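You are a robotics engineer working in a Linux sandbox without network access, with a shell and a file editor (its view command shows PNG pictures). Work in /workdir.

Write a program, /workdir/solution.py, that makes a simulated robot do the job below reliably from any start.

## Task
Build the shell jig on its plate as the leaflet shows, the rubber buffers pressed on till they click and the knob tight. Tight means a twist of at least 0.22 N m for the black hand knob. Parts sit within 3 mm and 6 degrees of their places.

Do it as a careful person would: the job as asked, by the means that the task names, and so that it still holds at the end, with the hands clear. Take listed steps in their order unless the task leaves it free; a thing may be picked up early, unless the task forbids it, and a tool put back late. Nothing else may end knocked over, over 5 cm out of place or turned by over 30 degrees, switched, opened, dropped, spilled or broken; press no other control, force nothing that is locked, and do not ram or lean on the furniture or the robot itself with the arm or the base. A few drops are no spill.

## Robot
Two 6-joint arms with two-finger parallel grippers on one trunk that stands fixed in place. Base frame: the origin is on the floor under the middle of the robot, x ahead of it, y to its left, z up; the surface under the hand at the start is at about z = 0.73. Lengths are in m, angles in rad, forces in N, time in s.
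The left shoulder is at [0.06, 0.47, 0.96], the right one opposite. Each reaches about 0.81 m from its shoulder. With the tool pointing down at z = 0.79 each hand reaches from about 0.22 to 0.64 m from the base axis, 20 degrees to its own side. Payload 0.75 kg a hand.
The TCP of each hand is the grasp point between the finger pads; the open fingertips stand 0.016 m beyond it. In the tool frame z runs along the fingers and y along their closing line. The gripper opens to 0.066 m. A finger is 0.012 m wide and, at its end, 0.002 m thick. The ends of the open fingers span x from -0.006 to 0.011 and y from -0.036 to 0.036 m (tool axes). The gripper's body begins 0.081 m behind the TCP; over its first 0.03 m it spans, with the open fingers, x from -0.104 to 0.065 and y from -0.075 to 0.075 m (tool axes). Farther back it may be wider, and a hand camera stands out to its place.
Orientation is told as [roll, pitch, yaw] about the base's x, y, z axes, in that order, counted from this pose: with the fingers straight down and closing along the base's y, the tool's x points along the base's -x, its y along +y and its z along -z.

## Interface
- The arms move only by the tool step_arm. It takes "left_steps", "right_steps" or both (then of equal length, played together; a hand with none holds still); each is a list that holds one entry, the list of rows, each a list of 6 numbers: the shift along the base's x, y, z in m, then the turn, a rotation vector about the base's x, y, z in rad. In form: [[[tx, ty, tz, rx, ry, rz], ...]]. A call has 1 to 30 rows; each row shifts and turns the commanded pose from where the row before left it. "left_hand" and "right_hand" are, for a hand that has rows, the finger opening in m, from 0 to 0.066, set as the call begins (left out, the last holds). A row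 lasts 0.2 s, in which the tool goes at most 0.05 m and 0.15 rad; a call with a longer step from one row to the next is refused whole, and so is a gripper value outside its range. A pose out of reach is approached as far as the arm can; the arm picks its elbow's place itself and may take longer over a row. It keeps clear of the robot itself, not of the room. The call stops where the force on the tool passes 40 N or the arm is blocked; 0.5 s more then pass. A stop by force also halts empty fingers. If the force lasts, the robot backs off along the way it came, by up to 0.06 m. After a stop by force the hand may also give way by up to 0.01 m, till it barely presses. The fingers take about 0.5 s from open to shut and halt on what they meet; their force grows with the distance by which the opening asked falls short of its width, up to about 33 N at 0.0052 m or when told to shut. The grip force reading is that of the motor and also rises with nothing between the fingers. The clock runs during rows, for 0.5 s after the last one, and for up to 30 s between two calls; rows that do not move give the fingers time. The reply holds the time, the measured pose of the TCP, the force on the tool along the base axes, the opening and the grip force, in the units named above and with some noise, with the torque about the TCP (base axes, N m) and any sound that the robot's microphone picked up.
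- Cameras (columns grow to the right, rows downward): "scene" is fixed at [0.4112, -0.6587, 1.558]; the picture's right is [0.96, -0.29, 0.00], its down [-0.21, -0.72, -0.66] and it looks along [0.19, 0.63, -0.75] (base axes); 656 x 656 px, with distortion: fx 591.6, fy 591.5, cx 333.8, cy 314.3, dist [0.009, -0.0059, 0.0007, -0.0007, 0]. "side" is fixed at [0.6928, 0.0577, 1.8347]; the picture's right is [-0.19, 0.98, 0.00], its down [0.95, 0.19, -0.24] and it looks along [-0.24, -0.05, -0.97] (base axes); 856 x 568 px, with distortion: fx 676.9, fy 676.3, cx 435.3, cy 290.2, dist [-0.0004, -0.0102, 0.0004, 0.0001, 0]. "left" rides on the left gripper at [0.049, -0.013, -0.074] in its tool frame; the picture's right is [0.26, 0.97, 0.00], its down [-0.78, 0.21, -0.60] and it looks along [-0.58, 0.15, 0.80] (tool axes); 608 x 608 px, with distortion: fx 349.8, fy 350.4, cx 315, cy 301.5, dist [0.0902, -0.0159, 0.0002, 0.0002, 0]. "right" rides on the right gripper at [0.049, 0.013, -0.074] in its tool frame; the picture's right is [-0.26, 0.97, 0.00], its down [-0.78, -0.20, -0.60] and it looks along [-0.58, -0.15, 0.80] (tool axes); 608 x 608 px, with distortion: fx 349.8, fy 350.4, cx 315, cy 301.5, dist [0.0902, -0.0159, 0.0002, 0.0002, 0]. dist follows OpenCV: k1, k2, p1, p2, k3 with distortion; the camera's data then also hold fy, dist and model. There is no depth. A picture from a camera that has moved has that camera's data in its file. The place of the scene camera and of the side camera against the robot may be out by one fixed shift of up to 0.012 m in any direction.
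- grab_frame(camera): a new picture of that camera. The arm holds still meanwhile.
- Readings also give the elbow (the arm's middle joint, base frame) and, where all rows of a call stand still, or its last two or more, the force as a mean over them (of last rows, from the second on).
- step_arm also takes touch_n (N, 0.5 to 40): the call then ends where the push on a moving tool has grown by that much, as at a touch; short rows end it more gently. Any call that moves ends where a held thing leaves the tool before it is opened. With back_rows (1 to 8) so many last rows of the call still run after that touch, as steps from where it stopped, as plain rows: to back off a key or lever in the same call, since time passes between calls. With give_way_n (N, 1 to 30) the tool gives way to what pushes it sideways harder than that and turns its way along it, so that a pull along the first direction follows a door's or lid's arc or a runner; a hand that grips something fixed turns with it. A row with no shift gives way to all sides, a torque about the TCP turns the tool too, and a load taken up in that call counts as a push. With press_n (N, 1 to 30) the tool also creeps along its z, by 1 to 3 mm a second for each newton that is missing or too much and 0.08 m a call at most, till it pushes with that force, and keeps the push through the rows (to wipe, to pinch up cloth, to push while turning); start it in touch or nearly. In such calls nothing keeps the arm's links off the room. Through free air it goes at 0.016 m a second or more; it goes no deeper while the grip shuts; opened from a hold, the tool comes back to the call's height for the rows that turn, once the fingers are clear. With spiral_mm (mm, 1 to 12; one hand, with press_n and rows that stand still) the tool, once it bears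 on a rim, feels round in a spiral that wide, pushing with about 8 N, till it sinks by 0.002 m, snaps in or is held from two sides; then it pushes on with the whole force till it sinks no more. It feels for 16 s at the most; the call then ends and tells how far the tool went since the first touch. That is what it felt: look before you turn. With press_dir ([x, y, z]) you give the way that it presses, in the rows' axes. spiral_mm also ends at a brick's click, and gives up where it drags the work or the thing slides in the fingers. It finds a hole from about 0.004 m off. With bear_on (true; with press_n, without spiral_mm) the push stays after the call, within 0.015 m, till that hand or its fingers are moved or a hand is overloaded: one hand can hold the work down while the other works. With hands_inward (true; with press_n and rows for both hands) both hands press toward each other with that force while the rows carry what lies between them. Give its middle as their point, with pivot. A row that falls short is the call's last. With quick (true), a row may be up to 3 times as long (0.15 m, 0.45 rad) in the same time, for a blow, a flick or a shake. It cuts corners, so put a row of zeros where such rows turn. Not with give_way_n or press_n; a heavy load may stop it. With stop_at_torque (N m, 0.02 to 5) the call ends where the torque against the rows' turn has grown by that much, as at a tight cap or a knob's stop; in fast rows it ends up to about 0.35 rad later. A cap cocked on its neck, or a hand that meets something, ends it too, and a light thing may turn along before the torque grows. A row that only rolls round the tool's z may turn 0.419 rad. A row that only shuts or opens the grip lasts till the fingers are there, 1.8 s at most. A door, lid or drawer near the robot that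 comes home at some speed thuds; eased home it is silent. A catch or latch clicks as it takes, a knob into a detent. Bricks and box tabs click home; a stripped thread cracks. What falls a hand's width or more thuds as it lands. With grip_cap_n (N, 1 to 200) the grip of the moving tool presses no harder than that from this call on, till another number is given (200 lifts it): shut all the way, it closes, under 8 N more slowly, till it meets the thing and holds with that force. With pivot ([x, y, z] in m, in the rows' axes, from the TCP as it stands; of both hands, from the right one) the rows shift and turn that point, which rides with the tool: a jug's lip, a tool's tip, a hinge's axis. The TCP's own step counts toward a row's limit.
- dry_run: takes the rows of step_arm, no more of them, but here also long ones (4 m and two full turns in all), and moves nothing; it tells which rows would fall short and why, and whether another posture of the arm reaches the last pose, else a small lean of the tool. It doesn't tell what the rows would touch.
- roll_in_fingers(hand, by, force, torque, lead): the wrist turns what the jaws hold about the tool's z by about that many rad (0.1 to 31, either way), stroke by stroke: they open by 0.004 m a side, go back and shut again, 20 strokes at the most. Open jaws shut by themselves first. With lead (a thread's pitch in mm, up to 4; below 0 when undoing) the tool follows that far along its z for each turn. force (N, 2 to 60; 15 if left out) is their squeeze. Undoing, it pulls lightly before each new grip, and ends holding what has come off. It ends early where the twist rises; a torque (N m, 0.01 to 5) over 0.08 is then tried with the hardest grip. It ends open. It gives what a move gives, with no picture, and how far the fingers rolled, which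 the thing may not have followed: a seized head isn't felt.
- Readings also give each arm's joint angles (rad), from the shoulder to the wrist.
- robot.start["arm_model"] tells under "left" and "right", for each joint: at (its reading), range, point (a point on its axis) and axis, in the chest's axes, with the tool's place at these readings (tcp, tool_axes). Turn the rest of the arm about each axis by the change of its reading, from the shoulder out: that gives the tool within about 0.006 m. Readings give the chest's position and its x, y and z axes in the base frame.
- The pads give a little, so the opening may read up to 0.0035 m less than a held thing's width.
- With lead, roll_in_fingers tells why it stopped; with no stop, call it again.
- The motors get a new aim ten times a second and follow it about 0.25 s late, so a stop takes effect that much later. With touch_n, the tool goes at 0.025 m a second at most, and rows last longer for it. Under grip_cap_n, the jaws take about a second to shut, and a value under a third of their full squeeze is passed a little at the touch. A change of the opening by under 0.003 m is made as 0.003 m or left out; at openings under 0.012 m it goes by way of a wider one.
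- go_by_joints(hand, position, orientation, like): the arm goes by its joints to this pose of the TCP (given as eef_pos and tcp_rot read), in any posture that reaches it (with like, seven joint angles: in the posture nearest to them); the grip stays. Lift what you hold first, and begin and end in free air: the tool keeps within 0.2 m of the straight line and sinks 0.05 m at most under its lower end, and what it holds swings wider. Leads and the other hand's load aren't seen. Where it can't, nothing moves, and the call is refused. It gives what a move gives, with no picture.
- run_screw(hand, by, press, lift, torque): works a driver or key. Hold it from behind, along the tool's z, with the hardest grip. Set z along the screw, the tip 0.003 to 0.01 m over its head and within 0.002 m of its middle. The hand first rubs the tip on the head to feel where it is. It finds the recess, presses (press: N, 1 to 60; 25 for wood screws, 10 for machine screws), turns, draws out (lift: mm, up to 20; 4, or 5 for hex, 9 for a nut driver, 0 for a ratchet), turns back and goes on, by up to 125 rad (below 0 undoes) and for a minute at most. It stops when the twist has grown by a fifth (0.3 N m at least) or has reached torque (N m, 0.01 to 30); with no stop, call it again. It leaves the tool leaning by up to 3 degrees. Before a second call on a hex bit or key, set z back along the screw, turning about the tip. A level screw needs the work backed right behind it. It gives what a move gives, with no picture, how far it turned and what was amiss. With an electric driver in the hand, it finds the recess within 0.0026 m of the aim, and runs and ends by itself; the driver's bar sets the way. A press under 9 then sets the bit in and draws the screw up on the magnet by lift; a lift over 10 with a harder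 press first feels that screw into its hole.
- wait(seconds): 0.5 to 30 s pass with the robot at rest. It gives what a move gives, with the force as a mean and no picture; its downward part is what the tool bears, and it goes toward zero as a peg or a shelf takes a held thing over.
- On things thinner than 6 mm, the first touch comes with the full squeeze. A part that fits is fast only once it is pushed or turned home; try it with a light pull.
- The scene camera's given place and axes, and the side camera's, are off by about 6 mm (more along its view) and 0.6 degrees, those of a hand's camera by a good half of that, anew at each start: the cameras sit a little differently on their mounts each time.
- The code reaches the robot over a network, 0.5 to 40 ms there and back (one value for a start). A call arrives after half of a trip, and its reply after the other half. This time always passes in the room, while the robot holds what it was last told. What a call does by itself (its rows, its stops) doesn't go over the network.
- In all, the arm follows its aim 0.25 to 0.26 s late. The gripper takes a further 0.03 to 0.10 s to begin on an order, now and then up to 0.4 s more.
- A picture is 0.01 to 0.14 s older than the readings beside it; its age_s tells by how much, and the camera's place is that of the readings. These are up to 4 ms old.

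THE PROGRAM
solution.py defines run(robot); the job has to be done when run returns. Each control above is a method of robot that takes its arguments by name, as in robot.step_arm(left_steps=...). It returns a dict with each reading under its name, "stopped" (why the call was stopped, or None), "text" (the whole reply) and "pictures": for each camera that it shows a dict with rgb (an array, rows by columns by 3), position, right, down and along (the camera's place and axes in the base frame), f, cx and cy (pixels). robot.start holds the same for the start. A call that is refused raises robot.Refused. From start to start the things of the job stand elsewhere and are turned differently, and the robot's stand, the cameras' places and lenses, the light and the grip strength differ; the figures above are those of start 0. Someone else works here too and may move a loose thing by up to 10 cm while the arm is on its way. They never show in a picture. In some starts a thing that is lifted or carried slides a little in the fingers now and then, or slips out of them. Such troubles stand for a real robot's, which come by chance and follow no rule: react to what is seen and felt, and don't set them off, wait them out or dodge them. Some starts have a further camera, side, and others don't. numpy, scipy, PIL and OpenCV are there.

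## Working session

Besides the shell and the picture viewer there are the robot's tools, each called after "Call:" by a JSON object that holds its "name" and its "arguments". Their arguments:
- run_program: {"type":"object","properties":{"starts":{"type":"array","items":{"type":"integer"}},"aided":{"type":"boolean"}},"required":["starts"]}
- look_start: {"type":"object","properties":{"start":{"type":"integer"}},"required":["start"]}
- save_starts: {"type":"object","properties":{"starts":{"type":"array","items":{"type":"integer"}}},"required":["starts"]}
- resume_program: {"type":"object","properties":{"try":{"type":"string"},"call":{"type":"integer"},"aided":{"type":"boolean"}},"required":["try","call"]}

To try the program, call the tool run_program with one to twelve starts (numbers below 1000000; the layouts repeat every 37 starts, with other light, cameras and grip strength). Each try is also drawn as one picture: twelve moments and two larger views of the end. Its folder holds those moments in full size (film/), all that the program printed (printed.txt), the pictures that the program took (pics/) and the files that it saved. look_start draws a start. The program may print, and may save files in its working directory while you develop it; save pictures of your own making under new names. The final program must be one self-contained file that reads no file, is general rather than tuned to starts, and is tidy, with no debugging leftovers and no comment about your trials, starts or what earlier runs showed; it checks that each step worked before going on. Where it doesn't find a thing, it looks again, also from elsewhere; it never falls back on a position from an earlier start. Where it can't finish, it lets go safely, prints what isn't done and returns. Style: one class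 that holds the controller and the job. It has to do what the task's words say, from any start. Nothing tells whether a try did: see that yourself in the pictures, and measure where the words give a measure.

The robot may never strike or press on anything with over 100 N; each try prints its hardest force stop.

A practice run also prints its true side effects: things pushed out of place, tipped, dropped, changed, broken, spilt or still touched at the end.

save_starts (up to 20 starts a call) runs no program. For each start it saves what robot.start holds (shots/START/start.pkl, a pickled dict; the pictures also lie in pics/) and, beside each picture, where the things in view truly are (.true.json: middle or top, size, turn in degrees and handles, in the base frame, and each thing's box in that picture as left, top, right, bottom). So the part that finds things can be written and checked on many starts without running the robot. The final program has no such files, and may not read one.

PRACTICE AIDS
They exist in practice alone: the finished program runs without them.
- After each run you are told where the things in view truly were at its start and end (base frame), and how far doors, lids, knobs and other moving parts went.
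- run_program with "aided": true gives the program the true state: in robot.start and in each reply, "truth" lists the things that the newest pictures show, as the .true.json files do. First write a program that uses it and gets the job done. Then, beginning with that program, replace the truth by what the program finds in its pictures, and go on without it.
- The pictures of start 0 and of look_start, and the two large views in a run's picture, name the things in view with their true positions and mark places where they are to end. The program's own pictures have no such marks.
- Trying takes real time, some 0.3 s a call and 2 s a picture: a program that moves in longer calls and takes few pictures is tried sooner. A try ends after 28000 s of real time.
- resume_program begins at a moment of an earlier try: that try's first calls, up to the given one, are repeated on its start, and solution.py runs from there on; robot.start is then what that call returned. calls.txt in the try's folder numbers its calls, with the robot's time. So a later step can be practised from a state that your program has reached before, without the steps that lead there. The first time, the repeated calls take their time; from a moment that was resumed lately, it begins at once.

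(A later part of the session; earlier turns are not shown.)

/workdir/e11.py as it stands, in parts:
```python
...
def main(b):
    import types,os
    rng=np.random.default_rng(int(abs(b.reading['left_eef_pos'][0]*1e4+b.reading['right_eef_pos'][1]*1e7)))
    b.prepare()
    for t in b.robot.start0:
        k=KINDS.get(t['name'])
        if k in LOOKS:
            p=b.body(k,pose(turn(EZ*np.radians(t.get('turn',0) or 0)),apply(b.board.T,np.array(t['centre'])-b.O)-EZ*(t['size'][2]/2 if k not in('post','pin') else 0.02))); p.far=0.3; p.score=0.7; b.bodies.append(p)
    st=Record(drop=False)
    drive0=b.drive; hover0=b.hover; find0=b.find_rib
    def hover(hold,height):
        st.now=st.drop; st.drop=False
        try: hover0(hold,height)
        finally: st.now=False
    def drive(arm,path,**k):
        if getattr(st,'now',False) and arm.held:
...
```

```bash
cd /workdir && cat src/c6_handle.py src/c7_knob.py src/c8_job.py src/tail.py
```

```text
    # ------------------------------------------------------------ taking and setting
    def follow(self, view, part, usual, unusual):
        """Lay a part that is not held on its edges in a view. False if they are not there."""
        fit, _ = find_again(view, part, self.bodies, middle(part), usual, unusual)
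        if fit.score > 0.38:
            part.T = fit.motion @ part.T
        return fit.score > 0.38

    def pick(self, part, hold):
        """Check from close by that a part is still there, close the fingers on it and lift it."""
        arm = hold.arm
        part.T = hold.upright
        ahead = inverse(part.T) @ hold.T @ hold.H
        away = -(part.T @ ahead)[:3, 2]
        back = self.approach(arm, part.T @ ahead, BACK_OFF * away, hold.opening)
        if not self.follow(self.look(arm), part, FOLLOWING_SPREAD[part.rests], GUESS_SPREAD[part.rests]):
            part.fixed = False
            raise RuntimeError('the %s is no longer where it was' % part.kind)
        self.arrive(arm, shifted(part.T @ ahead, back - 0.016 * away), 0.012 * away, within=0.0015)
        self.arrive(arm, part.T @ ahead, 0.014 * away, within=0.0013)
        self.set_fingers(arm, 0, grip_cap_n=hold.force)
        if not -0.0055 < arm.gap - hold.width < 0.0035:
            raise RuntimeError('the fingers did not close on the %s' % part.kind)
        pad = pose(p=apply(hold.H, PAD))
        off = twist_between(inverse(self.hand(arm)) @ part.T @ pad, inverse(hold.H) @ pad)
        arm.held, arm.grip = part, nudged(inverse(hold.H), off * (0, 1, 0, 1, 0, 1), PAD)
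        arm.taken, arm.load, part.fixed = arm.grip, MASS.get(part.kind, 0.01), False
        arm.source = changed(hold, T=part.T @ ahead @ inverse(hold.H), gap=arm.gap)
        self.shift(arm, 0.03 * EZ)

    def observe(self, hold):
        """Find where the hand truly is, how the part sits in it, and how the rib stands that it is to go on."""
        view = self.look(hold.arm)
        if self.see_held(hold.arm, view) < (0.25 if hold.arm.held.kind in LOOKS else 0.35):
            raise RuntimeError('the %s is not to be seen in the hand' % hold.arm.held.kind)
        if hold.host:
            peg = hold.upright[:3, 3]
            fit = align(view, [hold.host], self.bodies, peg, HOST_SPREAD, 3)
            if fit.score > 0.38:
                hold.host.T = fit.motion @ hold.host.T
                hold.T, hold.upright = (shifted(T, apply(fit.motion, peg) - peg) for T in (hold.T, hold.upright))

    def has_slid(self, arm):
        """Whether a small part has slid so far that the pads may lose it."""
        moved = twist_between(arm.grip @ arm.source.H @ pose(p=PAD), pose(p=PAD))
        return arm.held.kind in LOOKS and np.linalg.norm(moved * (0.02, 0.02, 0.02, 1, 1, 1)) > 0.0055

    def is_caught(self, hold):
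        """Whether a held buffer has taken hold of its peg, which swells it."""
        arm = hold.arm
        return bool(hold.host) and (self.clicked or arm.gap > arm.source.gap + 0.0012 and self.is_centred(hold))

    def is_centred(self, hold):
        """Whether a held buffer is in line with its peg. Beside it, it can tip and seem to go down."""
        return not hold.host or np.linalg.norm((hold.arm.held.T - hold.T)[:2, 3]) < 0.0028

    def push(self, arm, point, force, steps=3):
        """Bear down at a point with a force, little by little."""
        lead = torques(arm.side, arm.q, point, -force * EZ) / STIFFNESS
        slack = arm.q + usual_lag(arm.side, arm.q, np.sign(lead) * (np.abs(lead) > 0.002), arm.load)
        self.send(arm, [chain(arm.side, slack + lead * k / steps)[0] for k in range(1, steps + 1)], pause=2)

    def press(self, arm, point, forces):
        """Bear down at a point of the hand, harder and harder, till there is a click."""
        for force in forces:
            if not self.clicked and np.linalg.norm(self.reading[arm.side + '_contact_force']) < 32:
                self.push(arm, apply(self.hand(arm), point), force, 4)
        self.ease(arm)

    def ease(self, arm):
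        """Take a push off."""
        self.send(arm, between(arm.aim, self.slack(arm), 0.02))

    def height(self, arm, target, points):
        return (apply(arm.held.T, points) - apply(target, points))[:, 2].mean()

    def lower(self, arm, target, height, points, force, short):
        """Let a held part down to a height over its target: in short steps as long as it follows them,
        then if need be with a push. False if it stays `short` of that."""
        left = self.height(arm, target, points) - height
        steps = int(np.ceil(left / 0.02)) if left > short else 0
        for k in reversed(range(steps)):
            step = left / (k + 1)
            self.shift(arm, -step * EZ, step=0.003 + 0.03 * step)
            before, left = left, self.height(arm, target, points) - height
            if before - left < 0.5 * step:
                break
        for share in (0.5, 1):
            if self.height(arm, target, points) - height > short:
                self.push(arm, apply(arm.held.T, points).mean(0), share * force)
        return self.height(arm, target, points) - height <= short

    def hand_for(self, hold):
        """The hand's pose that has the held part at its place. To perch a part, it keeps the planned turn."""
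        T = pose((hold.T @ hold.H @ hold.arm.grip)[:3, :3], hold.T[:3, 3]) if hold.perch else hold.T
        return T @ inverse(hold.arm.grip)

    def hover(self, hold, height):
        self.travel(hold.arm, shifted(self.hand_for(hold), height * EZ + HOVER * hold.up))
        self.observe(hold)

    def enter(self, hold, entry, depth, points):
        """Lead a held part some depth into a mouth that it meets at the height `entry`. The way in is first
        rehearsed in the air. After a miss the part is looked at anew."""
        arm, back = hold.arm, (0.01 + depth) * hold.up
        for attempt, wide in enumerate((0, 0, 0.0011, 0.0011, 0.0011, 0.002, 0.002, 0.002)):
            if self.has_slid(arm):
                raise RuntimeError('the %s has slid in the fingers' % arm.held.kind)
            aside = wide * (EX * np.cos(2.1 * attempt + (attempt > 4)) + EY * np.sin(2.1 * attempt + (attempt > 4)))
            mouth = shifted(self.hand_for(hold), aside + entry * EZ)
            self.arrive(arm, shifted(mouth, 0.005 * hold.up), back, apply(arm.grip, points))
            self.come_in(arm, shifted(mouth, -depth * hold.up), back, apply(arm.grip, points).mean(0))
            for force in (2.5, 6):
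                down = self.lower(arm, hold.T, entry - depth, points, force, depth / 2)
                if down and self.is_centred(hold) or self.is_caught(hold):
                    return
                if down or hold.perch or self.height(arm, hold.T, points) > entry - 0.001:
                    break
            self.shift(arm, HOVER * hold.up)
            self.observe(hold)
        raise RuntimeError('the %s does not go in' % arm.held.kind)

    def put(self, hold, entries, points):
        """Bring a held part over its place, lead it through the mouths on its way and let it down."""
        arm, target = hold.arm, hold.T
        self.hover(hold, max(entries, default=0))
        if not len(entries):
            self.arrive(arm, shifted(self.hand_for(hold), 0.004 * EZ), 0.012 * EZ, apply(arm.grip, points), 0.0015)
        for entry in entries:
            if entry < entries[0] - 2 * HOVER:
                self.lower(arm, target, entry + HOVER, points, 3, 0.004)
                self.observe(hold)
            self.enter(hold, entry, min(entry, 0.005), points)
        return self.lower(arm, target, -0.001, points, 5 if len(entries) else 2, 0.001)

    def release(self, arm, opening):
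        """Open the fingers and draw them back."""
        self.ease(arm)
        self.set_fingers(arm, opening)
        arm.held, arm.load = None, 0.0
        self.shift(arm, -BACK_OFF * self.hand(arm)[:3, 2])

    def perch(self, hold, points):
        """Set a buffer on a peg's tip and let it go. The finger that it leans on stands it up, and it slides down."""
        arm, hold.T = hold.arm, shifted(hold.T, -0.001 * EZ)
        self.hover(hold, 0)
        self.enter(hold, 0.01 - PERCH, 0.01 - PERCH, points)
        self.ease(arm)
        self.set_fingers(arm, 0.025)
        arm.held, arm.load, hand = None, 0.0, self.hand(arm)
        lower = -np.sign(hand[2, 1]) * hand[:3, 1]
        beside = (apply(hand, TIP) + lower * arm.opening / 2 - hold.upright[:3, 3]) @ unit(lower * (1, 1, 0))
        inward = unit(lower * (1, 1, 0)) * (0.011 - beside) * (abs(hand[2, 1]) > 0.1)
        self.glide(arm, shifted(hand, inward + 0.006 * EZ), shifted(hand, inward + 0.016 * EZ), step=0.003)
        self.shift(arm, -HOVER * hand[:3, 2])

    def press_home(self, part):
        """Press on a part's top with the shut fingertips of the arm that does so best, and tell which that was."""
        def top():
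            return apply(part.T, part.shape.outline[:, 2].max() * EZ)

        arm, T, tip = self.fingertip_pose(part, top())
        back = self.approach(arm, T, HOVER * EZ, 0.035)
        self.follow(self.look(arm), part, SEATED_SPREAD, SEATED_SPREAD)
        self.set_fingers(arm, 0, grip_cap_n=FULL_GRIP)
        T = shifted(T, top() - apply(T, tip))
        self.arrive(arm, shifted(T, 0.005 * EZ), 0.015 * EZ, [tip], 0.001)
        self.come_in(arm, shifted(T, -0.003 * EZ), 0.015 * EZ, tip)
        self.press(arm, tip, (3, 7, 10, 13, 16) if part.kind == 'buffer' else (3, 7))
        self.glide(arm, shifted(T, back))
        self.set_fingers(arm, 0.035)
        return arm


    # ------------------------------------------------------------ the knob
    def stroke(self, hold, start, end, step=0.14):
        """Lead the hand clockwise round the stud from one angle to another, as it holds the knob on its way down.
        Tells the twist with which the knob then resists."""
        arm = hold.arm
        hands = (shifted(hold.T, max(hold.height - PITCH * angle / (2 * np.pi), -0.0005) * EZ)
                 @ pose(turn(-EZ * angle)) @ hold.H
                 for angle in np.linspace(start, end, 2 + int(abs(end - start) / step))[1:])
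        self.drive(arm, [self.joints(arm, hand) for hand in hands])
        return -np.dot(self.reading[arm.side + '_moment'], self.pose_read(arm)[:3, 2])

    def regrip(self, hold, force):
        """Let go of the knob, go back to where the strokes begin, and take it again."""
        arm, half = hold.arm, hold.angle / 2
        angle = half - wrap(half + turn_between(self.hand(arm)[:3, :3], (hold.T @ hold.H)[:3, :3])[2])
        if arm.opening == 0:
            self.ease(arm)
            self.set_fingers(arm, KNOB_OPENING)
            self.stroke(hold, angle, 0)
        self.set_fingers(arm, 0, grip_cap_n=force)
        if abs(arm.gap - hold.width) > 0.005:
            raise RuntimeError('the fingers did not close on the knob')

    def start_thread(self, hold, place):
        """Set the held knob on the stud, and turn it under a light push till a light pull no longer lifts it."""
        arm = hold.arm
        self.hover(hold, place.entries[0])
        self.enter(hold, place.entries[0], 0.0035, place.points)
        hold.H = inverse(arm.grip)
        for _ in range(6):
            self.push(arm, arm.held.T[:3, 3], 3)
            hold.height = self.height(arm, hold.T, place.points) - 0.003
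            self.stroke(hold, 0, hold.angle, 0.1)
            hold.height = self.height(arm, hold.T, place.points)
            self.push(arm, arm.held.T[:3, 3], -3)
            if self.height(arm, hold.T, place.points) < hold.height + 0.002:
                return self.release(arm, KNOB_OPENING)
            self.lower(arm, hold.T, hold.height, place.points, 3, 0.001)
            self.regrip(hold, FULL_GRIP)
        raise RuntimeError("the knob's thread does not take")

    def wind(self, hold, force, angle, step, twist):
        """Take the knob anew and turn it by an angle, step by step. True as soon as it resists with the twist."""
        self.regrip(hold, force)
        for start in np.arange(0, angle - step / 2, step):
            if self.stroke(hold, start, start + step) > twist:
                return True
        hold.height -= PITCH * angle / (2 * np.pi)
        return False

    def tighten(self, place):
        """Run the knob down in a grip that slips before the thread is strained, then draw it tight slowly.
        Tells which arm has done so."""
        knob = place.part
        hold = min(self.strokes(knob, self.target(place)).values(), key=lambda hold: hold.cost, default=None)
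        if hold is None:
            raise RuntimeError('no hand can turn the knob')
        arm, hold.height = hold.arm, self.misfit(knob, place)[1]
        hand = shifted(hold.T @ hold.H, hold.height * EZ)
        self.approach(arm, hand, -BACK_OFF * hand[:3, 2], KNOB_OPENING)
        self.look(arm)
        self.arrive(arm, hand, -0.015 * hand[:3, 2], within=0.0013)
        for _ in range(50):
            if (self.wind(hold, SLIPPING_GRIP, hold.angle, 3 * KNOB_STEP, SEATED_TWIST)
                    and self.wind(hold, FULL_GRIP, 0.6, 0.025, TIGHT_TWIST)):
                self.release(arm, KNOB_OPENING)
                knob.T = shifted(knob.T, -self.misfit(knob, place)[1] * EZ)
                return arm
        raise RuntimeError('the knob does not get tight')
    # ------------------------------------------------------------ the job
    def prepare(self):
        """Find how the cameras sit, where the board is, how the arms err and where the small parts lie."""
        for arm in self.arms:
            self.find_mount(arm)
        for arm in self.arms:
            self.command(arm, self.park_pose(arm))
        first = self.robot.start['pictures']
        self.find_board([make_view(first[camera]) for camera in CAMERAS if camera in first] + [self.picture('scene')])
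        for arm in self.arms:
            self.calibrate(arm)

    def set_down(self, hold, stop):
        """Put the held part down at a stop, and see how it has come to lie."""
        part = hold.arm.held
        self.put(hold, stop.entries, stop.points)
        self.release(hold.arm, hold.opening)
        part.T, part.rests = shifted(hold.T, (part.T - hold.T)[:3, 3] * (1, 1, 0)), not len(stop.entries)
        if not self.follow(self.look(hold.arm), part, FOLLOWING_SPREAD[part.rests], GUESS_SPREAD[part.rests]):
            raise RuntimeError('the %s did not stay where it was put' % part.kind)

    def carry(self, part, goals):
        """Take a part, by way of as many stops on the mat as it needs, till it is held as one of the goals asks."""
        goals = [(goal, self.holds_at(part, goal)) for goal in goals]
        for _ in range(5):
            take, place, hold = self.next_move(part, goals)
            self.pick(part, take)
            if any(place is goal for goal, _ in goals):
                return hold
            self.set_down(hold, place)
        raise RuntimeError('the %s does not come to lie as it should' % part.kind)

    def clear_site(self):
        """Move aside the loose parts that the jig would bury or hide from the hands."""
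        for kind in list(self.lost):
            self.seek([kind], self.lost.pop(kind), 1)
        for part in self.loose():
            if self.lies_in(BUILDING_SITE, part) and self.examine(part):
                stops = self.stops(part, False)
                self.set_down(self.carry(part, stops), stops[0])

    def choose(self, kind):
        """The part of a kind that is next: the nearest rib in the rack, or the loose part with the most room."""
        if kind not in LOOKS:
            rib = next(body for body in self.bodies if body.kind == kind and not body.placed)
            return rib if rib.fixed else self.find_rib(rib)
        for _ in range(4):
            if kind in self.lost or not self.loose(kind):
                self.seek([kind], self.lost.pop(kind, None), 1 if self.loose(kind) else 3)
            for part in sorted(self.loose(kind), key=lambda part: (part.troubles, -self.elbow_room(part)))[:1]:
                if self.examine(part):
                    return part
                self.lost[kind] = middle(part)
        raise RuntimeError('no %s is to be found' % kind)

    def elbow_room(self, part):
        others = [other for other in self.loose() if other is not part]
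        return min((np.linalg.norm(middle(part) - middle(other)) for other in others), default=1)

    def likest(self, T, kind, other):
        """Of the poses that make no difference from T for a kind of part, the one turned most like another."""
        return min((T @ like for like in likenesses(kind)), key=lambda T: np.abs(T - other)[:3, :3].sum())

    def misfit(self, part, place):
        """How far a part is beside its place and above it, and how much it leans."""
        target = self.target(place)
        T = self.likest(part.T, part.kind, target)
        off = apply(T, place.points) - apply(target, place.points)
        return np.linalg.norm(off[:, :2], axis=1).max(), off[:, 2].max(), np.arccos(min(T[2, 2], 1))

    def insert(self, hold, place):
        """Put the held part in its place and let go of it."""
        if place.kind == 'knob':
            return self.start_thread(hold, place)
        if hold.perch:
            return self.perch(hold, place.points)
        self.put(hold, place.entries, place.points)
        if place.kind == 'buffer':
            self.press(hold.arm, PAD, (8, 11))
        self.release(hold.arm, hold.opening)

    def bring(self, place):
        """Fetch a part and put it in its place, and tell which arm did. After a trouble on the way in, the part
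        is drawn out again, unless it is caught there or has left the hand right over its place."""
        part = self.choose(place.kind)
        part.troubles += 1
        hold = self.carry(part, [place])
        arm, self.clicked = hold.arm, False
        try:
            self.insert(hold, place)
        except RuntimeError:
            beside, above, _ = self.misfit(part, place)
            threaded = place.kind == 'knob' and above < place.entries[0] - 0.002
            if arm.held and arm.gap > SHUT and not threaded and not self.is_caught(hold):
                self.shift(arm, max(place.entries[0] + 0.01 - above, 0) * hold.up * (beside < 0.01))
                raise
            if beside > 0.004:
                raise
            self.release(arm, hold.opening)
        if place.kind != 'knob':
            part.T = shifted(self.target(place), 0.002 * EZ * (place.kind == 'buffer' and not self.clicked))
        place.part, part.placed = part, True
        return arm

    def sits(self, arm, place):
        """Look, if need be from more sides, whether the part that was put in a place is all the way down.
        A buffer that hangs askew on its peg counts as there, since a push sets it straight."""
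        part, unusual = place.part, TURNED_SPREAD if place.kind == 'knob' else GUESS_SPREAD[False]
        believed, askew = part.T, False
        for k in range(3):
            view = self.look_at(middle(part), 0.16, k - 1) if k or not arm else self.look(arm)
            askew |= bool(view and place.host) and colour_shares(view, part)[0] > 0.4
            if view and self.follow(view, part, SEATED_SPREAD, unusual):
                beside, above, lean = self.misfit(part, place)
                if beside < 0.003 and lean < 0.6 and above < place.entries[0]:
                    return above < 0.002 and lean < 0.07
                part.T = believed
        if not askew:
            place.part, part.placed = None, False
            self.lose(part)
            raise RuntimeError('the %s is not in its place' % part.kind)
        part.T = shifted(self.target(place), PERCH * EZ)
        return False

    def fill(self, place):
        """Bring a part to its place and see it home: a buffer till it has clicked, the knob till it is tight."""
        arm = None if place.part else self.bring(place)
        for pushes in range(4):
            if pushes:
                arm = self.tighten(place) if place.kind == 'knob' else self.press_home(place.part)
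            fast = {'buffer': self.clicked, 'knob': pushes > 0}.get(place.kind, True)
            place.done = place.kind == 'buffer' and fast or self.sits(arm, place) and fast
            if place.done:
                place.part.fixed = place.kind not in LOOKS
                return
        raise RuntimeError('the %s does not go home' % place.kind)

    # ------------------------------------------------------------ troubles
    def lose(self, part):
        """Note that a part has to be looked for."""
        self.lost[part.kind] = middle(part)
        if part.kind in LOOKS:
            self.forget(part)

    def put_back(self, arm):
        """Put a held part back where it was taken."""
        part = arm.held
        if part.kind in LOOKS:
            self.set_down(arm.source, place(part.kind, (0, 0, 0), points=[LOOKS[part.kind][2] * EZ]))
        else:
            self.set_down(arm.source, rack_place(part, 0))

    def recover(self):
        """Put back what is still held, by feel if it can't be made out, note what is lost, and get the hands clear."""
        for arm in self.arms:
            with suppress(RuntimeError):
                if arm.held and arm.gap > SHUT:
                    self.put_back(arm)
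            with suppress(RuntimeError):
                if arm.held and arm.gap > SHUT:
                    self.travel(arm, shifted(arm.source.T @ arm.source.H, 2 * HOVER * EZ))
                    self.glide(arm, arm.source.T @ arm.source.H, step=0.003)
            part, arm.held = arm.held, None
            if part:
                self.lose(part)
                part.T = arm.source.T
            with suppress(RuntimeError):
                if arm.opening == 0:
                    self.release(arm, min(arm.gap + 0.012, OPEN))
            self.settle(arm)

    def persist(self, step, *arguments, tries=5):
        """Do a step, and do it anew after a trouble."""
        for left in reversed(range(tries)):
            try:
                return step(*arguments)
            except Exception as trouble:
                print('Trouble:', trouble)
                self.recover()
                if not left:
                    raise

    def build(self):
        """Do the job in the leaflet's order, take the hands away and tell what, if anything, is not done."""
        try:
            self.prepare()
            self.persist(self.seek, list(LOOKS), None, 2)
            with suppress(RuntimeError):
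                self.persist(self.clear_site)
            for place in self.places:
                self.persist(self.fill, place)
        except Exception as trouble:
            print('Gave up:', trouble)
        for arm in self.arms:
            with suppress(RuntimeError, self.robot.Refused):
                self.park(arm)
        left = [place.kind for place in self.places if not place.done]
        print('Not done: ' + ', '.join(left) if left else 'The jig is built and its knob is tight.')


def run(robot):
    JigBuilder(robot).build()
```

```bash
cd /workdir && sed -i "s/t.get('turn',0)/t.get('yaw',0)/" e11.py && cat src/g6_finding.py src/g7_grips.py src/g4_things.py && ./build.py e11.py
```

```text
# ---------------------------------------------------------------- how the small parts look
# For each kind: its colour, the radius of its patch of that colour, the height of its middle (mm).
LOOKS = {'knob': ('black or brass', 18, 15), 'buffer': ('black', 10, 8.5), 'post': ('red', 11, 24),
         'sleeve': ('brass', 8, 9), 'strap': ('blue', 20, 6), 'pin': ('steel', 6.5, 19)}
CAMERAS = ('scene', 'side', 'left', 'right')
SAME_BOTH_WAYS = ('pin', 'sleeve')
SEEK_AREA = (-222, 220, -565, 450)
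SEEK_SPOTS = ((-110, -340), (-20, -420), (90, -330), (-30, -260), (130, -190), (-150, -190), (-150, -30), (140, -30),
              (-150, 140), (130, 140), (0, 300), (-120, -500), (110, -500))
RIB_SPOTS = ((0, 130), (0, 320), (0, -60), (-130, 220), (130, 220), (-130, 0), (130, 0))
SLANTS = ((0, 0), (0.7, 0.15), (-0.7, 0.15))
LEVELS = np.array([-MAT_THICK, 0, BLOCK_TOP, PLATE_TOP]) / 1000


def colour_masks(view, mat_colour):
    """Which pixels have the colour of which parts, judged against the colour of the mat."""
    red, green, blue = np.log(np.maximum(cv2.GaussianBlur(view.image, (0, 0), 1.0), 3) / mat_colour).transpose(2, 0, 1)
    light, warm, lush = (red + green + blue) / 3, red - blue, green - (red + blue) / 2
    shade = np.clip(128 + 100 * light, 0, 255).astype(np.uint8)
    black = ((light < -0.8) | (light < -0.2) & (lush < -0.07)) & (np.abs(warm) < 0.35)
    brass = (lush > 0.02) & (warm > 0.85)
    return {'black': black, 'brass': brass, 'black or brass': black | brass,
            'red': (lush < -0.35) & (warm > 0.6),
            'blue': warm < -0.4,
            'lime': (lush > 0.2) & (warm > 0.3),
            'wood': (np.abs(lush + 0.12) < 0.23) & (warm > 0.35),
            'steel': (lush < -0.055) & (np.abs(warm) < 0.24) & (light > -0.3),
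            'uneven': cv2.absdiff(shade, cv2.medianBlur(shade, 61)) > 10}


def colour_shares(view, part):
    """How much of the area within a part's outline has its colour, and how much of a band around it."""
    hull = cv2.convexHull(np.round(project(view, apply(part.T, part.shape.outline))).astype(np.int32))
    inside = cv2.fillConvexPoly(np.zeros(view.hidden.shape, np.uint8), hull, 1)
    areas = (inside > 0) & ~view.hidden, (cv2.dilate(inside, np.ones((9, 9), np.uint8)) > inside) & ~view.hidden
    return [(view.masks[LOOKS[part.kind][0]] & area).sum() / (area.sum() + 1) for area in areas]


def within(box, points, wider=0):
    """Which points (m) lie over a box (mm)."""
    x, y = points[..., 0] * 1000, points[..., 1] * 1000
    return (x > box[0] - wider) & (x < box[1] + wider) & (y > box[2] - wider) & (y < box[3] + wider)


def patches(mask, seen, radius):
    """Cells of a map around which a patch of about that radius stands out."""
    def mean(r):
        return cv2.GaussianBlur((mask & seen).astype(np.float32), (0, 0), r) / np.maximum(
            cv2.GaussianBlur(seen.astype(np.float32), (0, 0), r), 0.1)

    inner = mean(0.6 * radius)
    response = inner - 1.15 * mean(1.2 * radius)
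    peaks = (response == cv2.dilate(response, np.ones((2 * int(radius) + 1,) * 2))) & (response > 0.2) & (inner > 0.5)
    peaks &= cv2.GaussianBlur(seen.astype(np.float32), (0, 0), 0.6 * radius) > 0.8
    return sorted(map(tuple, np.argwhere(peaks)), key=lambda cell: -response[cell])


def ways_to_lie(kind):
    """Axes that a part may have, and whether it then rests on a level face."""
    spins = {'strap': range(0, 360, 10), 'knob': range(18, 90, 12)}.get(kind, [0])
    tilts = [0] if kind == 'strap' else range(0, 91 if kind in SAME_BOTH_WAYS else 181, 30)
    return [(Rotation.from_euler('ZYZ', (heading, tilt, spin), degrees=True).as_matrix(), tilt % 90 == 0)
            for tilt in tilts for heading in range(0, 360, {0: 360, 90: 15, 180: 360}.get(tilt, 30))
            for spin in spins[::3 if tilt % 180 else 1]]


def ways_to_have_fallen(view, rib, known, spot):
    """Likely poses of a rib that lies anyhow near a spot. Guesses climb by ever smaller random steps toward edges
    that have its colour on their inner side and are not those of the `known` bodies. The worst guesses drop out."""
    explained = np.zeros(view.hidden.shape, np.uint8)
    explained[tuple(project(view, edge_points(view, known, known)[0]).astype(int).T[::-1])] = 1
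    hidden = view.hidden | (cv2.dilate(explained, np.ones((7, 7), np.uint8)) > 0)
    coarse = changed(view, image=view.image[::3, ::3], hidden=hidden[::3, ::3], f=view.f / 3, centre=view.centre / 3)
    maps = edge_maps(coarse)
    colour = np.pad(view.masks['lime' if rib.kind == 'long rib' else 'wood'][::3, ::3], 1)[None]
    s, centre = rib.shape, rib.shape.outline.mean(0)
    k = np.nonzero((s.point[:, 1] < -0.0059) & (np.abs(s.tangent[:, 1]) < 0.1))[0][::6]
    face = s.point[k] - centre, s.tangent[k], s.one[k] + s.two[k] + EY

    def merits(R, p):
        rim, tangents, outward = (vectors @ R.transpose(0, 2, 1) for vectors in face)
        rim += p[:, None]
        edges = nearness(maps, *edge_directions(coarse, rim, tangents))
        inside = nearness(colour, project(coarse, rim - 0.005 * outward), 0)
        facing = (R[:, :, 1] * unit(p - view.T[:3, 3])).sum(1).clip(0, 0.6)
        return facing * ((edges + 0.2) * inside).mean(1) - 5 * np.maximum(TABLE_TOP - rim[..., 2].min(1), 0)

    random = np.random.default_rng(0)
    R = Rotation.from_quat(random.normal(size=(4000, 4))).as_matrix()
    p = np.r_[spot[:2], TABLE_TOP + 0.08] + random.uniform(-1, 1, (len(R), 3)) * (0.12, 0.12, 0.07)
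    best = merits(R, p)
    for size in np.geomspace(1, 0.08, 100):
        steps = size * random.normal(size=(len(p), 6)) * (random.random((len(p), 6)) < 0.5)
        tried = Rotation.from_rotvec(0.35 * steps[:, :3]).as_matrix() @ R, p + 0.025 * steps[:, 3:]
        merit = merits(*tried)
        better = merit > best
        R[better], p[better], best[better] = tried[0][better], tried[1][better], merit[better]
        keep = np.argsort(-best)[:max(int(0.96 * len(p)), 30)]
        R, p, best = R[keep], p[keep], best[keep]
    return [pose(axes, at - axes @ centre) for axes, at in zip(R, p)]


def middle(body):
    return apply(body.T, EZ * LOOKS[body.kind][2] / 1000 if body.kind in LOOKS else body.shape.outline.mean(0))


# How far a part may be from a first guess and from where it was last seen, as a twist about its middle:
# one that rests on a level face (True), and one that leans (False). And how far one may be that sits in its place.
GUESS_SPREAD = {True: np.diag([0.004, 0.004, 0.2, 0.004, 0.004, 0.0007]) ** 2,
                False: np.diag([0.2, 0.2, 0.2, 0.005, 0.005, 0.005]) ** 2}
FOLLOWING_SPREAD = {True: np.diag([0.004, 0.004, 0.05, 0.002, 0.002, 0.0005]) ** 2,
                    False: np.diag([0.04, 0.04, 0.04, 0.0015, 0.0015, 0.0015]) ** 2}
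SEATED_SPREAD = np.diag([0.01, 0.01, 0.005, 0.0005, 0.0005, 0.002]) ** 2
TURNED_SPREAD = np.diag([0.01, 0.01, 0.4, 0.0007, 0.0007, 0.003]) ** 2
BOARD_SPREAD = np.diag([0.008, 0.008, 0.04, 0.07, 0.07, 0.008]) ** 2
# The play of a cross rib in the jig, that of a rib that has slid back into the rack, and that of a fallen one.
HOST_SPREAD = np.diag([0.006, 0.006, 0.008, 0.0007, 0.0007, 0.0007]) ** 2
RACKED_SPREAD = np.diag([0.04, 0.05, 0.02, 0.018, 0.002, 0.004]) ** 2
FALLEN_SPREAD = np.diag([0.1, 0.1, 0.1, 0.01, 0.01, 0.01]) ** 2


def is_plain(part):
    """Whether the view that a part was last fitted to leaves no doubt that it is there."""
    return part.score > 0.42 and part.contrast > (0.15 if part.kind == 'pin' else 0.5)


# ---------------------------------------------------------------- how the parts are held
WIDTH, RIB_THICK = {'buffer': 20, 'post': 20, 'pin': 14, 'sleeve': 18, 'strap': 26, 'knob': 37}, 12
LENGTH = {'buffer': 17, 'post': 40, 'pin': 38, 'sleeve': 18}
MASS = {'long rib': 0.15, 'tall rib': 0.12, 'low rib': 0.09, 'strap': 0.05, 'sleeve': 0.03, 'pin': 0.03, 'post': 0.03}
# Heights at which the pads may meet a small part (mm), the best one first.
PAD_HEIGHTS = {'buffer': (8.5, 10, 11.5, 7, 13, 4.5), 'post': (28, 22), 'pin': (19, 22, 16), 'sleeve': (10, 12, 8, 6),
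               'strap': (7.5, 9), 'knob': (16, 18, 14)}
FULL_GRIP, LIGHT_GRIP, SLIPPING_GRIP = 200, 8, 18
# How far a part may sit from where it was taken, and how far if it has slid, as a twist about the pads.
GRIP_SPREAD = np.diag([0.012, 0.02, 0.012, 0.001, 0.0005, 0.001]) ** 2
SLID_SPREAD = np.diag([0.008, 0.1, 0.008, 0.004, 0.0004, 0.004]) ** 2


def grip(R, pad, cost, width, force=FULL_GRIP, perch=False, spare=12):
    """A way to hold a part: the hand's pose in the part's frame, from its axes and the place of its pads (mm),
    what speaks against it, how wide the part is there, and how much wider the fingers may be opened."""
    return Record(H=pose(R, np.array(pad) / 1000 - R @ PAD), cost=cost, width=width / 1000, force=force, perch=perch,
                  spare=spare / 1000)


def leaning(leans):
    return [tool_axes(0, np.radians(lean), roll) for lean in leans for roll in (0, np.pi)]


def small_grips(kind):
    """Grips across a small part and, for one that lies against an edge, on its ends."""
    leans = {'strap': range(-48, 49, 6), 'knob': range(-174, 181, 6)}.get(kind, [15, 21, 27, *range(0, 181, 6)])
    across = [grip(R, (x, 1.1 * (kind == 'knob'), z), 0.3 * k + abs(x) / 10, WIDTH[kind])
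              for k, z in enumerate(PAD_HEIGHTS[kind]) for x in ((0, -12, 12) if kind == 'strap' else (0,))
              for R in leaning(leans)]
    ends = [grip(R, EZ * LENGTH[kind] / 2 - 2 * R[:, 2], 5, LENGTH[kind])
            for R in (turn(EX * np.pi / 2), turn(-EX * np.pi / 2)) if kind in LENGTH]
    return across + ends + (perch_grips() if kind == 'buffer' else [])


def face_grips(rib):
    """Grips on a rib's faces: best deep within its outline and near its middle, with the palm well clear of it."""
    solid = rib.solids[0][1]
    face = np.pad(np.uint8(solid.grid[len(solid.grid) // 2]), 60)
    whole = np.maximum.accumulate(cv2.morphologyEx(face, cv2.MORPH_CLOSE, np.ones((1, 35)))[::-1])[::-1]
    on_face, deep, clear = (ndimage.distance_transform_edt(mask) * solid.size * 1000
                            for mask in (face, whole, 1 - whole))

    def at(image, points):
        cells = 60 + (points[:, ::2] - solid.low[:2]) / solid.size
        return ndimage.map_coordinates(image, cells.T[::-1], order=0, mode='nearest')

    pads = np.array([(x, 0, z) for x in range(-72, 73, 6) for z in range(36, 120, 8)])
    palm = np.vstack([points[np.abs(points[:, 1]) < 0.012] for points in PALM])
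    found = [grip(R, pad, abs(pad[0]) / 20 + 3 * (17 / depth) ** 2 - 1.5, RIB_THICK)
             for pad, edge, depth in zip(pads, at(on_face, pads / 1000), at(deep, pads / 1000))
             if edge > 6.5 and 14 < depth < 46 for R in leaning(range(-50, 51, 5))]
    for way in found:
        way.cost += 25 / max(at(clear, apply(way.H, palm)).min(), 1)
    return [way for way in found if way.cost < 8]


def slot_grips(kind):
    """Grips for a rib that lies on its face: with the fingers in two of its slots."""
    pads, width = (((-31, -3, 80), (31, -3, 80)), 49.4) if kind == 'long rib' else (((0, -3, 32), (0, -3, 22)), 35)
    return [grip(turn(EZ * np.pi / 2) @ R, pad, 5, width, spare=7)
            for pad in pads for R in leaning((54, 72, 90, 108, 126))]


def perch_grips():
    """Grips high on a buffer and near the pads' edge, which leave the hand most room behind the jig.
    With a light squeeze the buffer also stays wedged between fingers that are tipped sideways."""
    return [grip(R, (0, -0.05 * wedge, 14) - 1.5 * R[:, 0], 2 + abs(wedge) / 4, WIDTH['buffer'],
                 LIGHT_GRIP if wedge else FULL_GRIP, True)
            for wedge, lean in product((0, -12, 12), range(18, 39, 2))
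            for R in [turn(EX * np.radians(wedge)) @ tool_axes(0, np.radians(lean))]]


def likenesses(kind):
    """The turns of a part that make no difference to it."""
    count = {'strap': 1, 'knob': 5}.get(kind, 72 if kind == 'buffer' else 36 if kind in PAD_HEIGHTS else 2)
    spins = [pose(turn(EZ * 2 * np.pi * k / count)) for k in range(count)]
    if kind in SAME_BOTH_WAYS:
        spins += [spin @ pose(turn(EX * np.pi), EZ * LOOKS[kind][2] / 500) for spin in spins]
    return spins


def strain(arm, hands, shift):
    """What speaks against the postures for these poses of a hand, each with a shift: joints near their limits,
    above all a stretched elbow, and a twisted wrist."""
    hands = np.array(hands)
    hands[:, :3, 3] += shift - arm.error[BASE]
    q = joints_for(arm.side, hands) - arm.error[ZERO]
    spare = np.maximum(np.minimum(q - LOWEST, HIGHEST - q), 0)
    cost = 2 * np.maximum(1 - spare / 0.3, 0).sum(1) + 1.2 / (spare[:, 2] + 0.16) + 0.3 * np.abs(q[:, [3, 5]]).sum(1)
    return np.where(spare.min(1) < 0.035, np.inf, cost)


# ---------------------------------------------------------------- the leaflet
BACK_OFF, HOVER = 0.035, 0.02
PERCH, PERCH_SKEWS, LYING_SKEWS = 0.005, np.radians(range(-18, 19, 2)), np.radians((0, -12, 12, -22, 22))
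PITCH, KNOB_OPENING, KNOB_STEP = 0.00125, 0.054, np.radians(12)
# The twists (N m) that tell a knob that is down and one that is tight, with room for the wrist's friction.
SEATED_TWIST, TIGHT_TWIST = 0.21, 0.43
# By how much the fingers may be opened wider than a part, and what speaks against that and against a tight margin (mm).
SPARES = {0.012: 0, 0.007: 1, 0.004: 2.5}
CRAMPED = {-1: np.inf, 0: np.inf, 1: 6, 2: 2, 3: 0.7}
# What a stop on the mat is worth in such terms, and where on the board no part should be left while the jig grows.
STOP_COST = 4
BUILDING_SITE = (-105, 240, -150, 200)


def place(kind, at, entries=(), points=((0, 0, 0),), heading=0.0, host=None):
    """Where a part goes (mm, on the board or on the part at the place `host`), how high above that it meets
    each mouth that it has to enter, and which of its points must be in line there."""
    return Record(kind=kind, T=pose(turn(EZ * heading), np.array(at) / 1000), entries=np.array(entries) / 1000,
                  points=np.array(points) / 1000, host=host, part=None, done=False)


def rack_place(rib, slot):
    foot = 1000 * rib.shape.outline[:, 2].min()
    return place(rib.kind, (RACK_X, RACK_Y + RACK_PITCH * slot, -foot), [RACK_HIGH], ((-45, 0, foot), (45, 0, foot)))


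def leaflet():
    """The places of all parts, in the order in which they are filled."""
    tab, slots = ((-60, 0, -10), (60, 0, -10)), ((-SLOT_X, 0, 0), (SLOT_X, 0, 0))
    long_ribs = [place('long rib', (x, 0, PLATE_TOP), [10], tab, np.pi / 2) for x in (SLOT_X, -SLOT_X)]
    cross_ribs = [place(kind, (0, y, PLATE_TOP), [top, 54.6], slots)
                  for kind, y, top in (('tall rib', 0, 130), ('low rib', -RIB_Y, 113), ('low rib', RIB_Y, 113))]
    buffers = [place('buffer', (x, 0, SHELF[cross_ribs[k].kind]), [10], host=cross_ribs[k])
               for x in (PEG_X, -PEG_X) for k in (1, 0, 2)]
    return long_ribs + cross_ribs + buffers + [
        place('post', (0, POST_Y, PLATE_TOP - 10), [10]),
        place('sleeve', (0, STUD_Y, PLATE_TOP), [STUD_HIGH]),
        place('pin', (0, PIN_Y, PLATE_TOP - 10), [10]),
        place('strap', (0, STUD_Y - 3.5, PLATE_TOP + 18), [STUD_HIGH - 18], ((3.5, 0, 0), (-24.6, 0, 0)), np.pi / 2),
        place('knob', (0, STUD_Y, PLATE_TOP + 30), [STUD_HIGH - 30])]


# ---------------------------------------------------------------- the kit (mm)
# The board's frame lies on the mat under the middle of the jig; a part's lies in the middle of its foot.
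MAT, MAT_THICK = (-176.5, 138.5, -404.5, 405), 12
PLATE, PLATE_TOP = (-100, 100, -203.3, 170.2), 14.7
BLOCK, BLOCK_TOP = (84.9, 124.7, -375.2, -245.5), 11.7
PLATE_LABEL, MAT_LABEL = (-88.9, -71, -187.9, -112.9), (-176.5, -162.3, -75.4, 75.4)
POST_Y, STUD_Y, PIN_Y, STUD_HIGH = 148.2, -158.3, -186.3, 41.3
SLOT_X, RIB_Y, PEG_X = 24, 62, 56
SHELF = {'low rib': 72.1, 'tall rib': 94.9}
RACK = ('low rib', 'tall rib', 'low rib', 'long rib', 'long rib')
RACK_X, RACK_Y, RACK_PITCH, RACK_HIGH, RACK_AREA = -10, 216, 43, 21.5, (-70, 50, 200, 405)
SHELL = (98, 125, 135)
UPRIGHT = pose(turn(EX * np.pi / 2))


def bore(r, x, y, top, bottom, chamfer=1.2):
    return lathe([(r + chamfer, top), (r, top - chamfer), (r, bottom)], x, y)


def board_shape():
    """All that is fixed: the mat, the plate with its stud, the block for post and pin, and the ribs' rack."""
    plate = [slab(oblong(*PLATE, 8), 0, PLATE_TOP), bore(5.2, 0, POST_Y, PLATE_TOP, 4),
             bore(4.2, 0, PIN_Y, PLATE_TOP, 4)]
    for x in (-SLOT_X, SLOT_X):
        plate.append([ring(oblong(x - 6.4 - wider, x + 6.4 + wider, -60.6 - wider, 60.6 + wider), PLATE_TOP - deep)
                      for wider, deep in ((1.2, 0), (0, 1.2), (0, 10.7))])
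    block = [slab(oblong(*BLOCK, 3), 0, BLOCK_TOP), bore(5.2, 104, -270.8, BLOCK_TOP, 2, 0.1),
             bore(4.2, 104, -345.1, BLOCK_TOP, 2, 0.1)]
    stud = [lathe([(3.9, PLATE_TOP), (3.9, PLATE_TOP + STUD_HIGH - 1), (2.9, PLATE_TOP + STUD_HIGH)], 0, STUD_Y)]
    cheeks = [slab(oblong(-12, 12, -3.2, 3.2) + (RACK_X + x, RACK_Y + RACK_PITCH * k + y), 0, RACK_HIGH)
              for k in range(len(RACK)) for x in (-45, 45) for y in (-10.2, 10.2)]
    printed = [[ring(oblong(*PLATE_LABEL), PLATE_TOP)], [ring(oblong(*MAT_LABEL), 0)], [ring(oblong(*MAT), 0)]]
    board = shape((plate, STILL, 1.5, 0.7), (block, STILL, 1.5, 0.7), (stud, STILL, 1.5, 0.5),
                  (cheeks, STILL, 2, 0.8), (printed, STILL, 2, None))
    low, high = np.reshape((*MAT, -MAT_THICK, 0), (3, 2)).T / 1000
    board.solids.append((STILL, Record(grid=np.ones((1, 1, 1), bool), low=low + 0.0006, high=high - 0.0006, size=1)))
    return board


def arc(wide, high, x0, x1, n):
    t = np.linspace(np.arccos(x0 / wide), np.arccos(x1 / wide), n)
    return np.c_[wide * np.cos(t), high * np.sin(t)]


def rib_piece(half):
    """A rib's upright sheet, from one half of its outline."""
    return [slab(np.vstack([half, half[::-1] * (-1, 1)]), -6, 6)], UPRIGHT, 2, 0.6


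def long_rib_shape():
    """An arc with a tab for the plate and three slots from above."""
    wide, high = np.array(SHELL[1:]) * np.sqrt(1 - (SLOT_X / SHELL[0]) ** 2)
    slot, floor, chamfer = 6.3, 54.6, 3

    def lip(x, lower=0.0):
        return x, high * np.sqrt(1 - (x / wide) ** 2) - chamfer - lower

    return shape(rib_piece(np.vstack([
        [(60, -10), (60, 0)], arc(wide, high, wide, RIB_Y + slot + chamfer, 16),
        [lip(RIB_Y + slot, 1.5), (RIB_Y + slot, floor), (RIB_Y - slot, floor), lip(RIB_Y - slot)],
        arc(wide, high, RIB_Y - slot - chamfer, slot + chamfer, 8), [lip(slot), (slot, floor)]])))


def cross_rib_shape(kind, y):
    """An arc with two slots from below and two shelves, each with a peg."""
    wide, high = np.array(SHELL[::2]) * np.sqrt(1 - (y / SHELL[1]) ** 2)
    shelf, slot, wall = SHELF[kind], 6.5, 43
    half = np.vstack([[(SLOT_X - slot, 0), (SLOT_X - slot, 55.8), (SLOT_X + slot, 55.8), (SLOT_X + slot, 0)],
                      arc(wide, high, wide, wide * np.sqrt(1 - (shelf / high) ** 2), 12), [(wall, shelf)],
                      arc(wide, high, wall, 3, 9)])
    pegs = [lathe([(3.8, shelf), (3.8, shelf + 9), (2.8, shelf + 10)], x) for x in (-PEG_X, PEG_X)]
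    return shape(rib_piece(half), (pegs, STILL, 1.5, 0.5))


def star(inset):
    """The outline of the knob's five lobes."""
    a = np.arange(60) * np.pi / 30
    lobe = (19.7, 19.6, 19.2, 18.4, 17.5, 17.1, 16.9)
    r = np.interp(np.abs(wrap(5 * a - np.pi / 2)), np.linspace(0, np.pi, len(lobe)), lobe) - inset
    return np.c_[r * np.cos(a), r * np.sin(a)]


def kit_shapes():
    """The shapes of all things of the job, by kind."""
    def small(*lofts):
        return shape((lofts, STILL, 1, 0.4))

    buffer = lathe([(4, 10), (4, 0.5), (4.5, 0), (10, 0), (10, 14), (7, 17)])
    return {
        'board': board_shape(),
        'long rib': long_rib_shape(),
        'tall rib': cross_rib_shape('tall rib', 0),
        'low rib': cross_rib_shape('low rib', RIB_Y),
        'buffer': small(buffer),
        'squeezed buffer': small([level * (0.975, 0.925, 0.975) + 0.2 * EZ for level in buffer]),
        'post': small(lathe([(4, 0), (5, 1), (5, 10), (10, 10), (10, 38), (8, 40)])),
        'pin': small(lathe([(3, 0), (4, 1), (4, 10), (7, 10), (7, 28), (4, 28), (4, 37), (3, 38)])),
        'sleeve': small(lathe([(9, 0), (9, 18)]), lathe([(5.4, 18), (4.4, 17), (4.4, 1), (5.4, 0)])),
        'strap': small(slab(oblong(-36.5, 36.5, -13, 13, 3), 0, 12),
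                       bore(4.4, 3.5, 0, 12, 0), bore(4.4, -24.6, 0, 12, 0)),
        'knob': small(lathe([(8.2, 0), (8.2, 9.3)]), [ring(star(0), 9.3), ring(star(0), 21.3), ring(star(2.7), 24)]),
    }


# ---------------------------------------------------------------- the hand (mm, tool frame)
OPEN, SHUT = 0.066, 0.004
# Cuts through a finger: z, x from and to, and y from and to, counted outward from its pad.
FINGER = ((17, -2.3, 7.7, 0, 1.75), (-30, -18.7, 17.2, 4.35, 22), (-47, -23, 23, 6, 23.5), (-51.5, -24, 32, 6.5, 22),
          (-68, -16, 22, 5.5, 29))


def finger_rings(sign):
    return [ring(oblong(x0, x1, *sorted((sign * y0, sign * y1))), z) for z, x0, x1, y0, y1 in FINGER[::-1]]


def fingertips_shape(gap):
    """The outlines of both fingers' ends, by which a hand's camera finds how it sits."""
    tips = shape(*(([finger_rings(sign)[-2:]], pose(p=sign * gap / 2 * EY), 0.6, None) for sign in (-1, 1)))
    tips.sharp[:] = False
    at_root = tips.point[:, 2] < (FINGER[1][0] + 0.5) / 1000
    tips.one[at_root] = tips.two[at_root]
    return tips


def skin_points(rings, step):
    """Points all over a surface through rings."""
    levels = [a + (b - a) * t for a, b in zip(rings, rings[1:])
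              for t in np.linspace(0, 1, 2 + int(abs(b[0, 2] - a[0, 2]) / step))]
    return thinned(np.vstack([loft_edges([level], step)[0] for level in levels]), step) / 1000


FINGER_SKIN = np.vstack([skin_points(finger_rings(1)[-2:], 2.5), skin_points(finger_rings(1)[:-1], 5)])
PALM = [skin_points(slab(oblong(-27, 20, -75, 75), -100, -75), 8),
        skin_points(slab(oblong(-111, -30, -31, 31), -148, -90), 9),
        skin_points(slab(oblong(20, 64, -25, 25), -93, -71), 6),
        skin_points(slab(circle(38), -235, -100), 14)]


def hand_skin(*gaps):
    """Points all over the hand, with the fingers at each of the gaps."""
    finger = np.vstack([FINGER_SKIN + gap / 2 * EY for gap in gaps])
    return np.vstack([finger, finger * (1, -1, 1), *PALM])


def hand_mask(view, hand, gap, whole=False):
    """Which pixels of a view the fingers of a hand fill, or the whole hand."""
    pieces = [loft_edges(piece, 2)[0] / 1000 + sign * gap / 2 * EY
              for sign in (-1, 1) for piece in zip(finger_rings(sign), finger_rings(sign)[1:])]
    mask = np.zeros(view.hidden.shape, np.uint8)
    for points in pieces + PALM * whole:
        local = apply(inverse(view.T) @ hand, points)
        pixels = project(view, apply(hand, points[local[:, 2] > 0.4 * np.linalg.norm(local, axis=1)]))
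        if len(pixels) > 2:
            cv2.fillConvexPoly(mask, cv2.convexHull(np.round(pixels).astype(np.int32)), 1)
    return cv2.dilate(mask, np.ones((7, 7), np.uint8)) > 0


2236 lines
```

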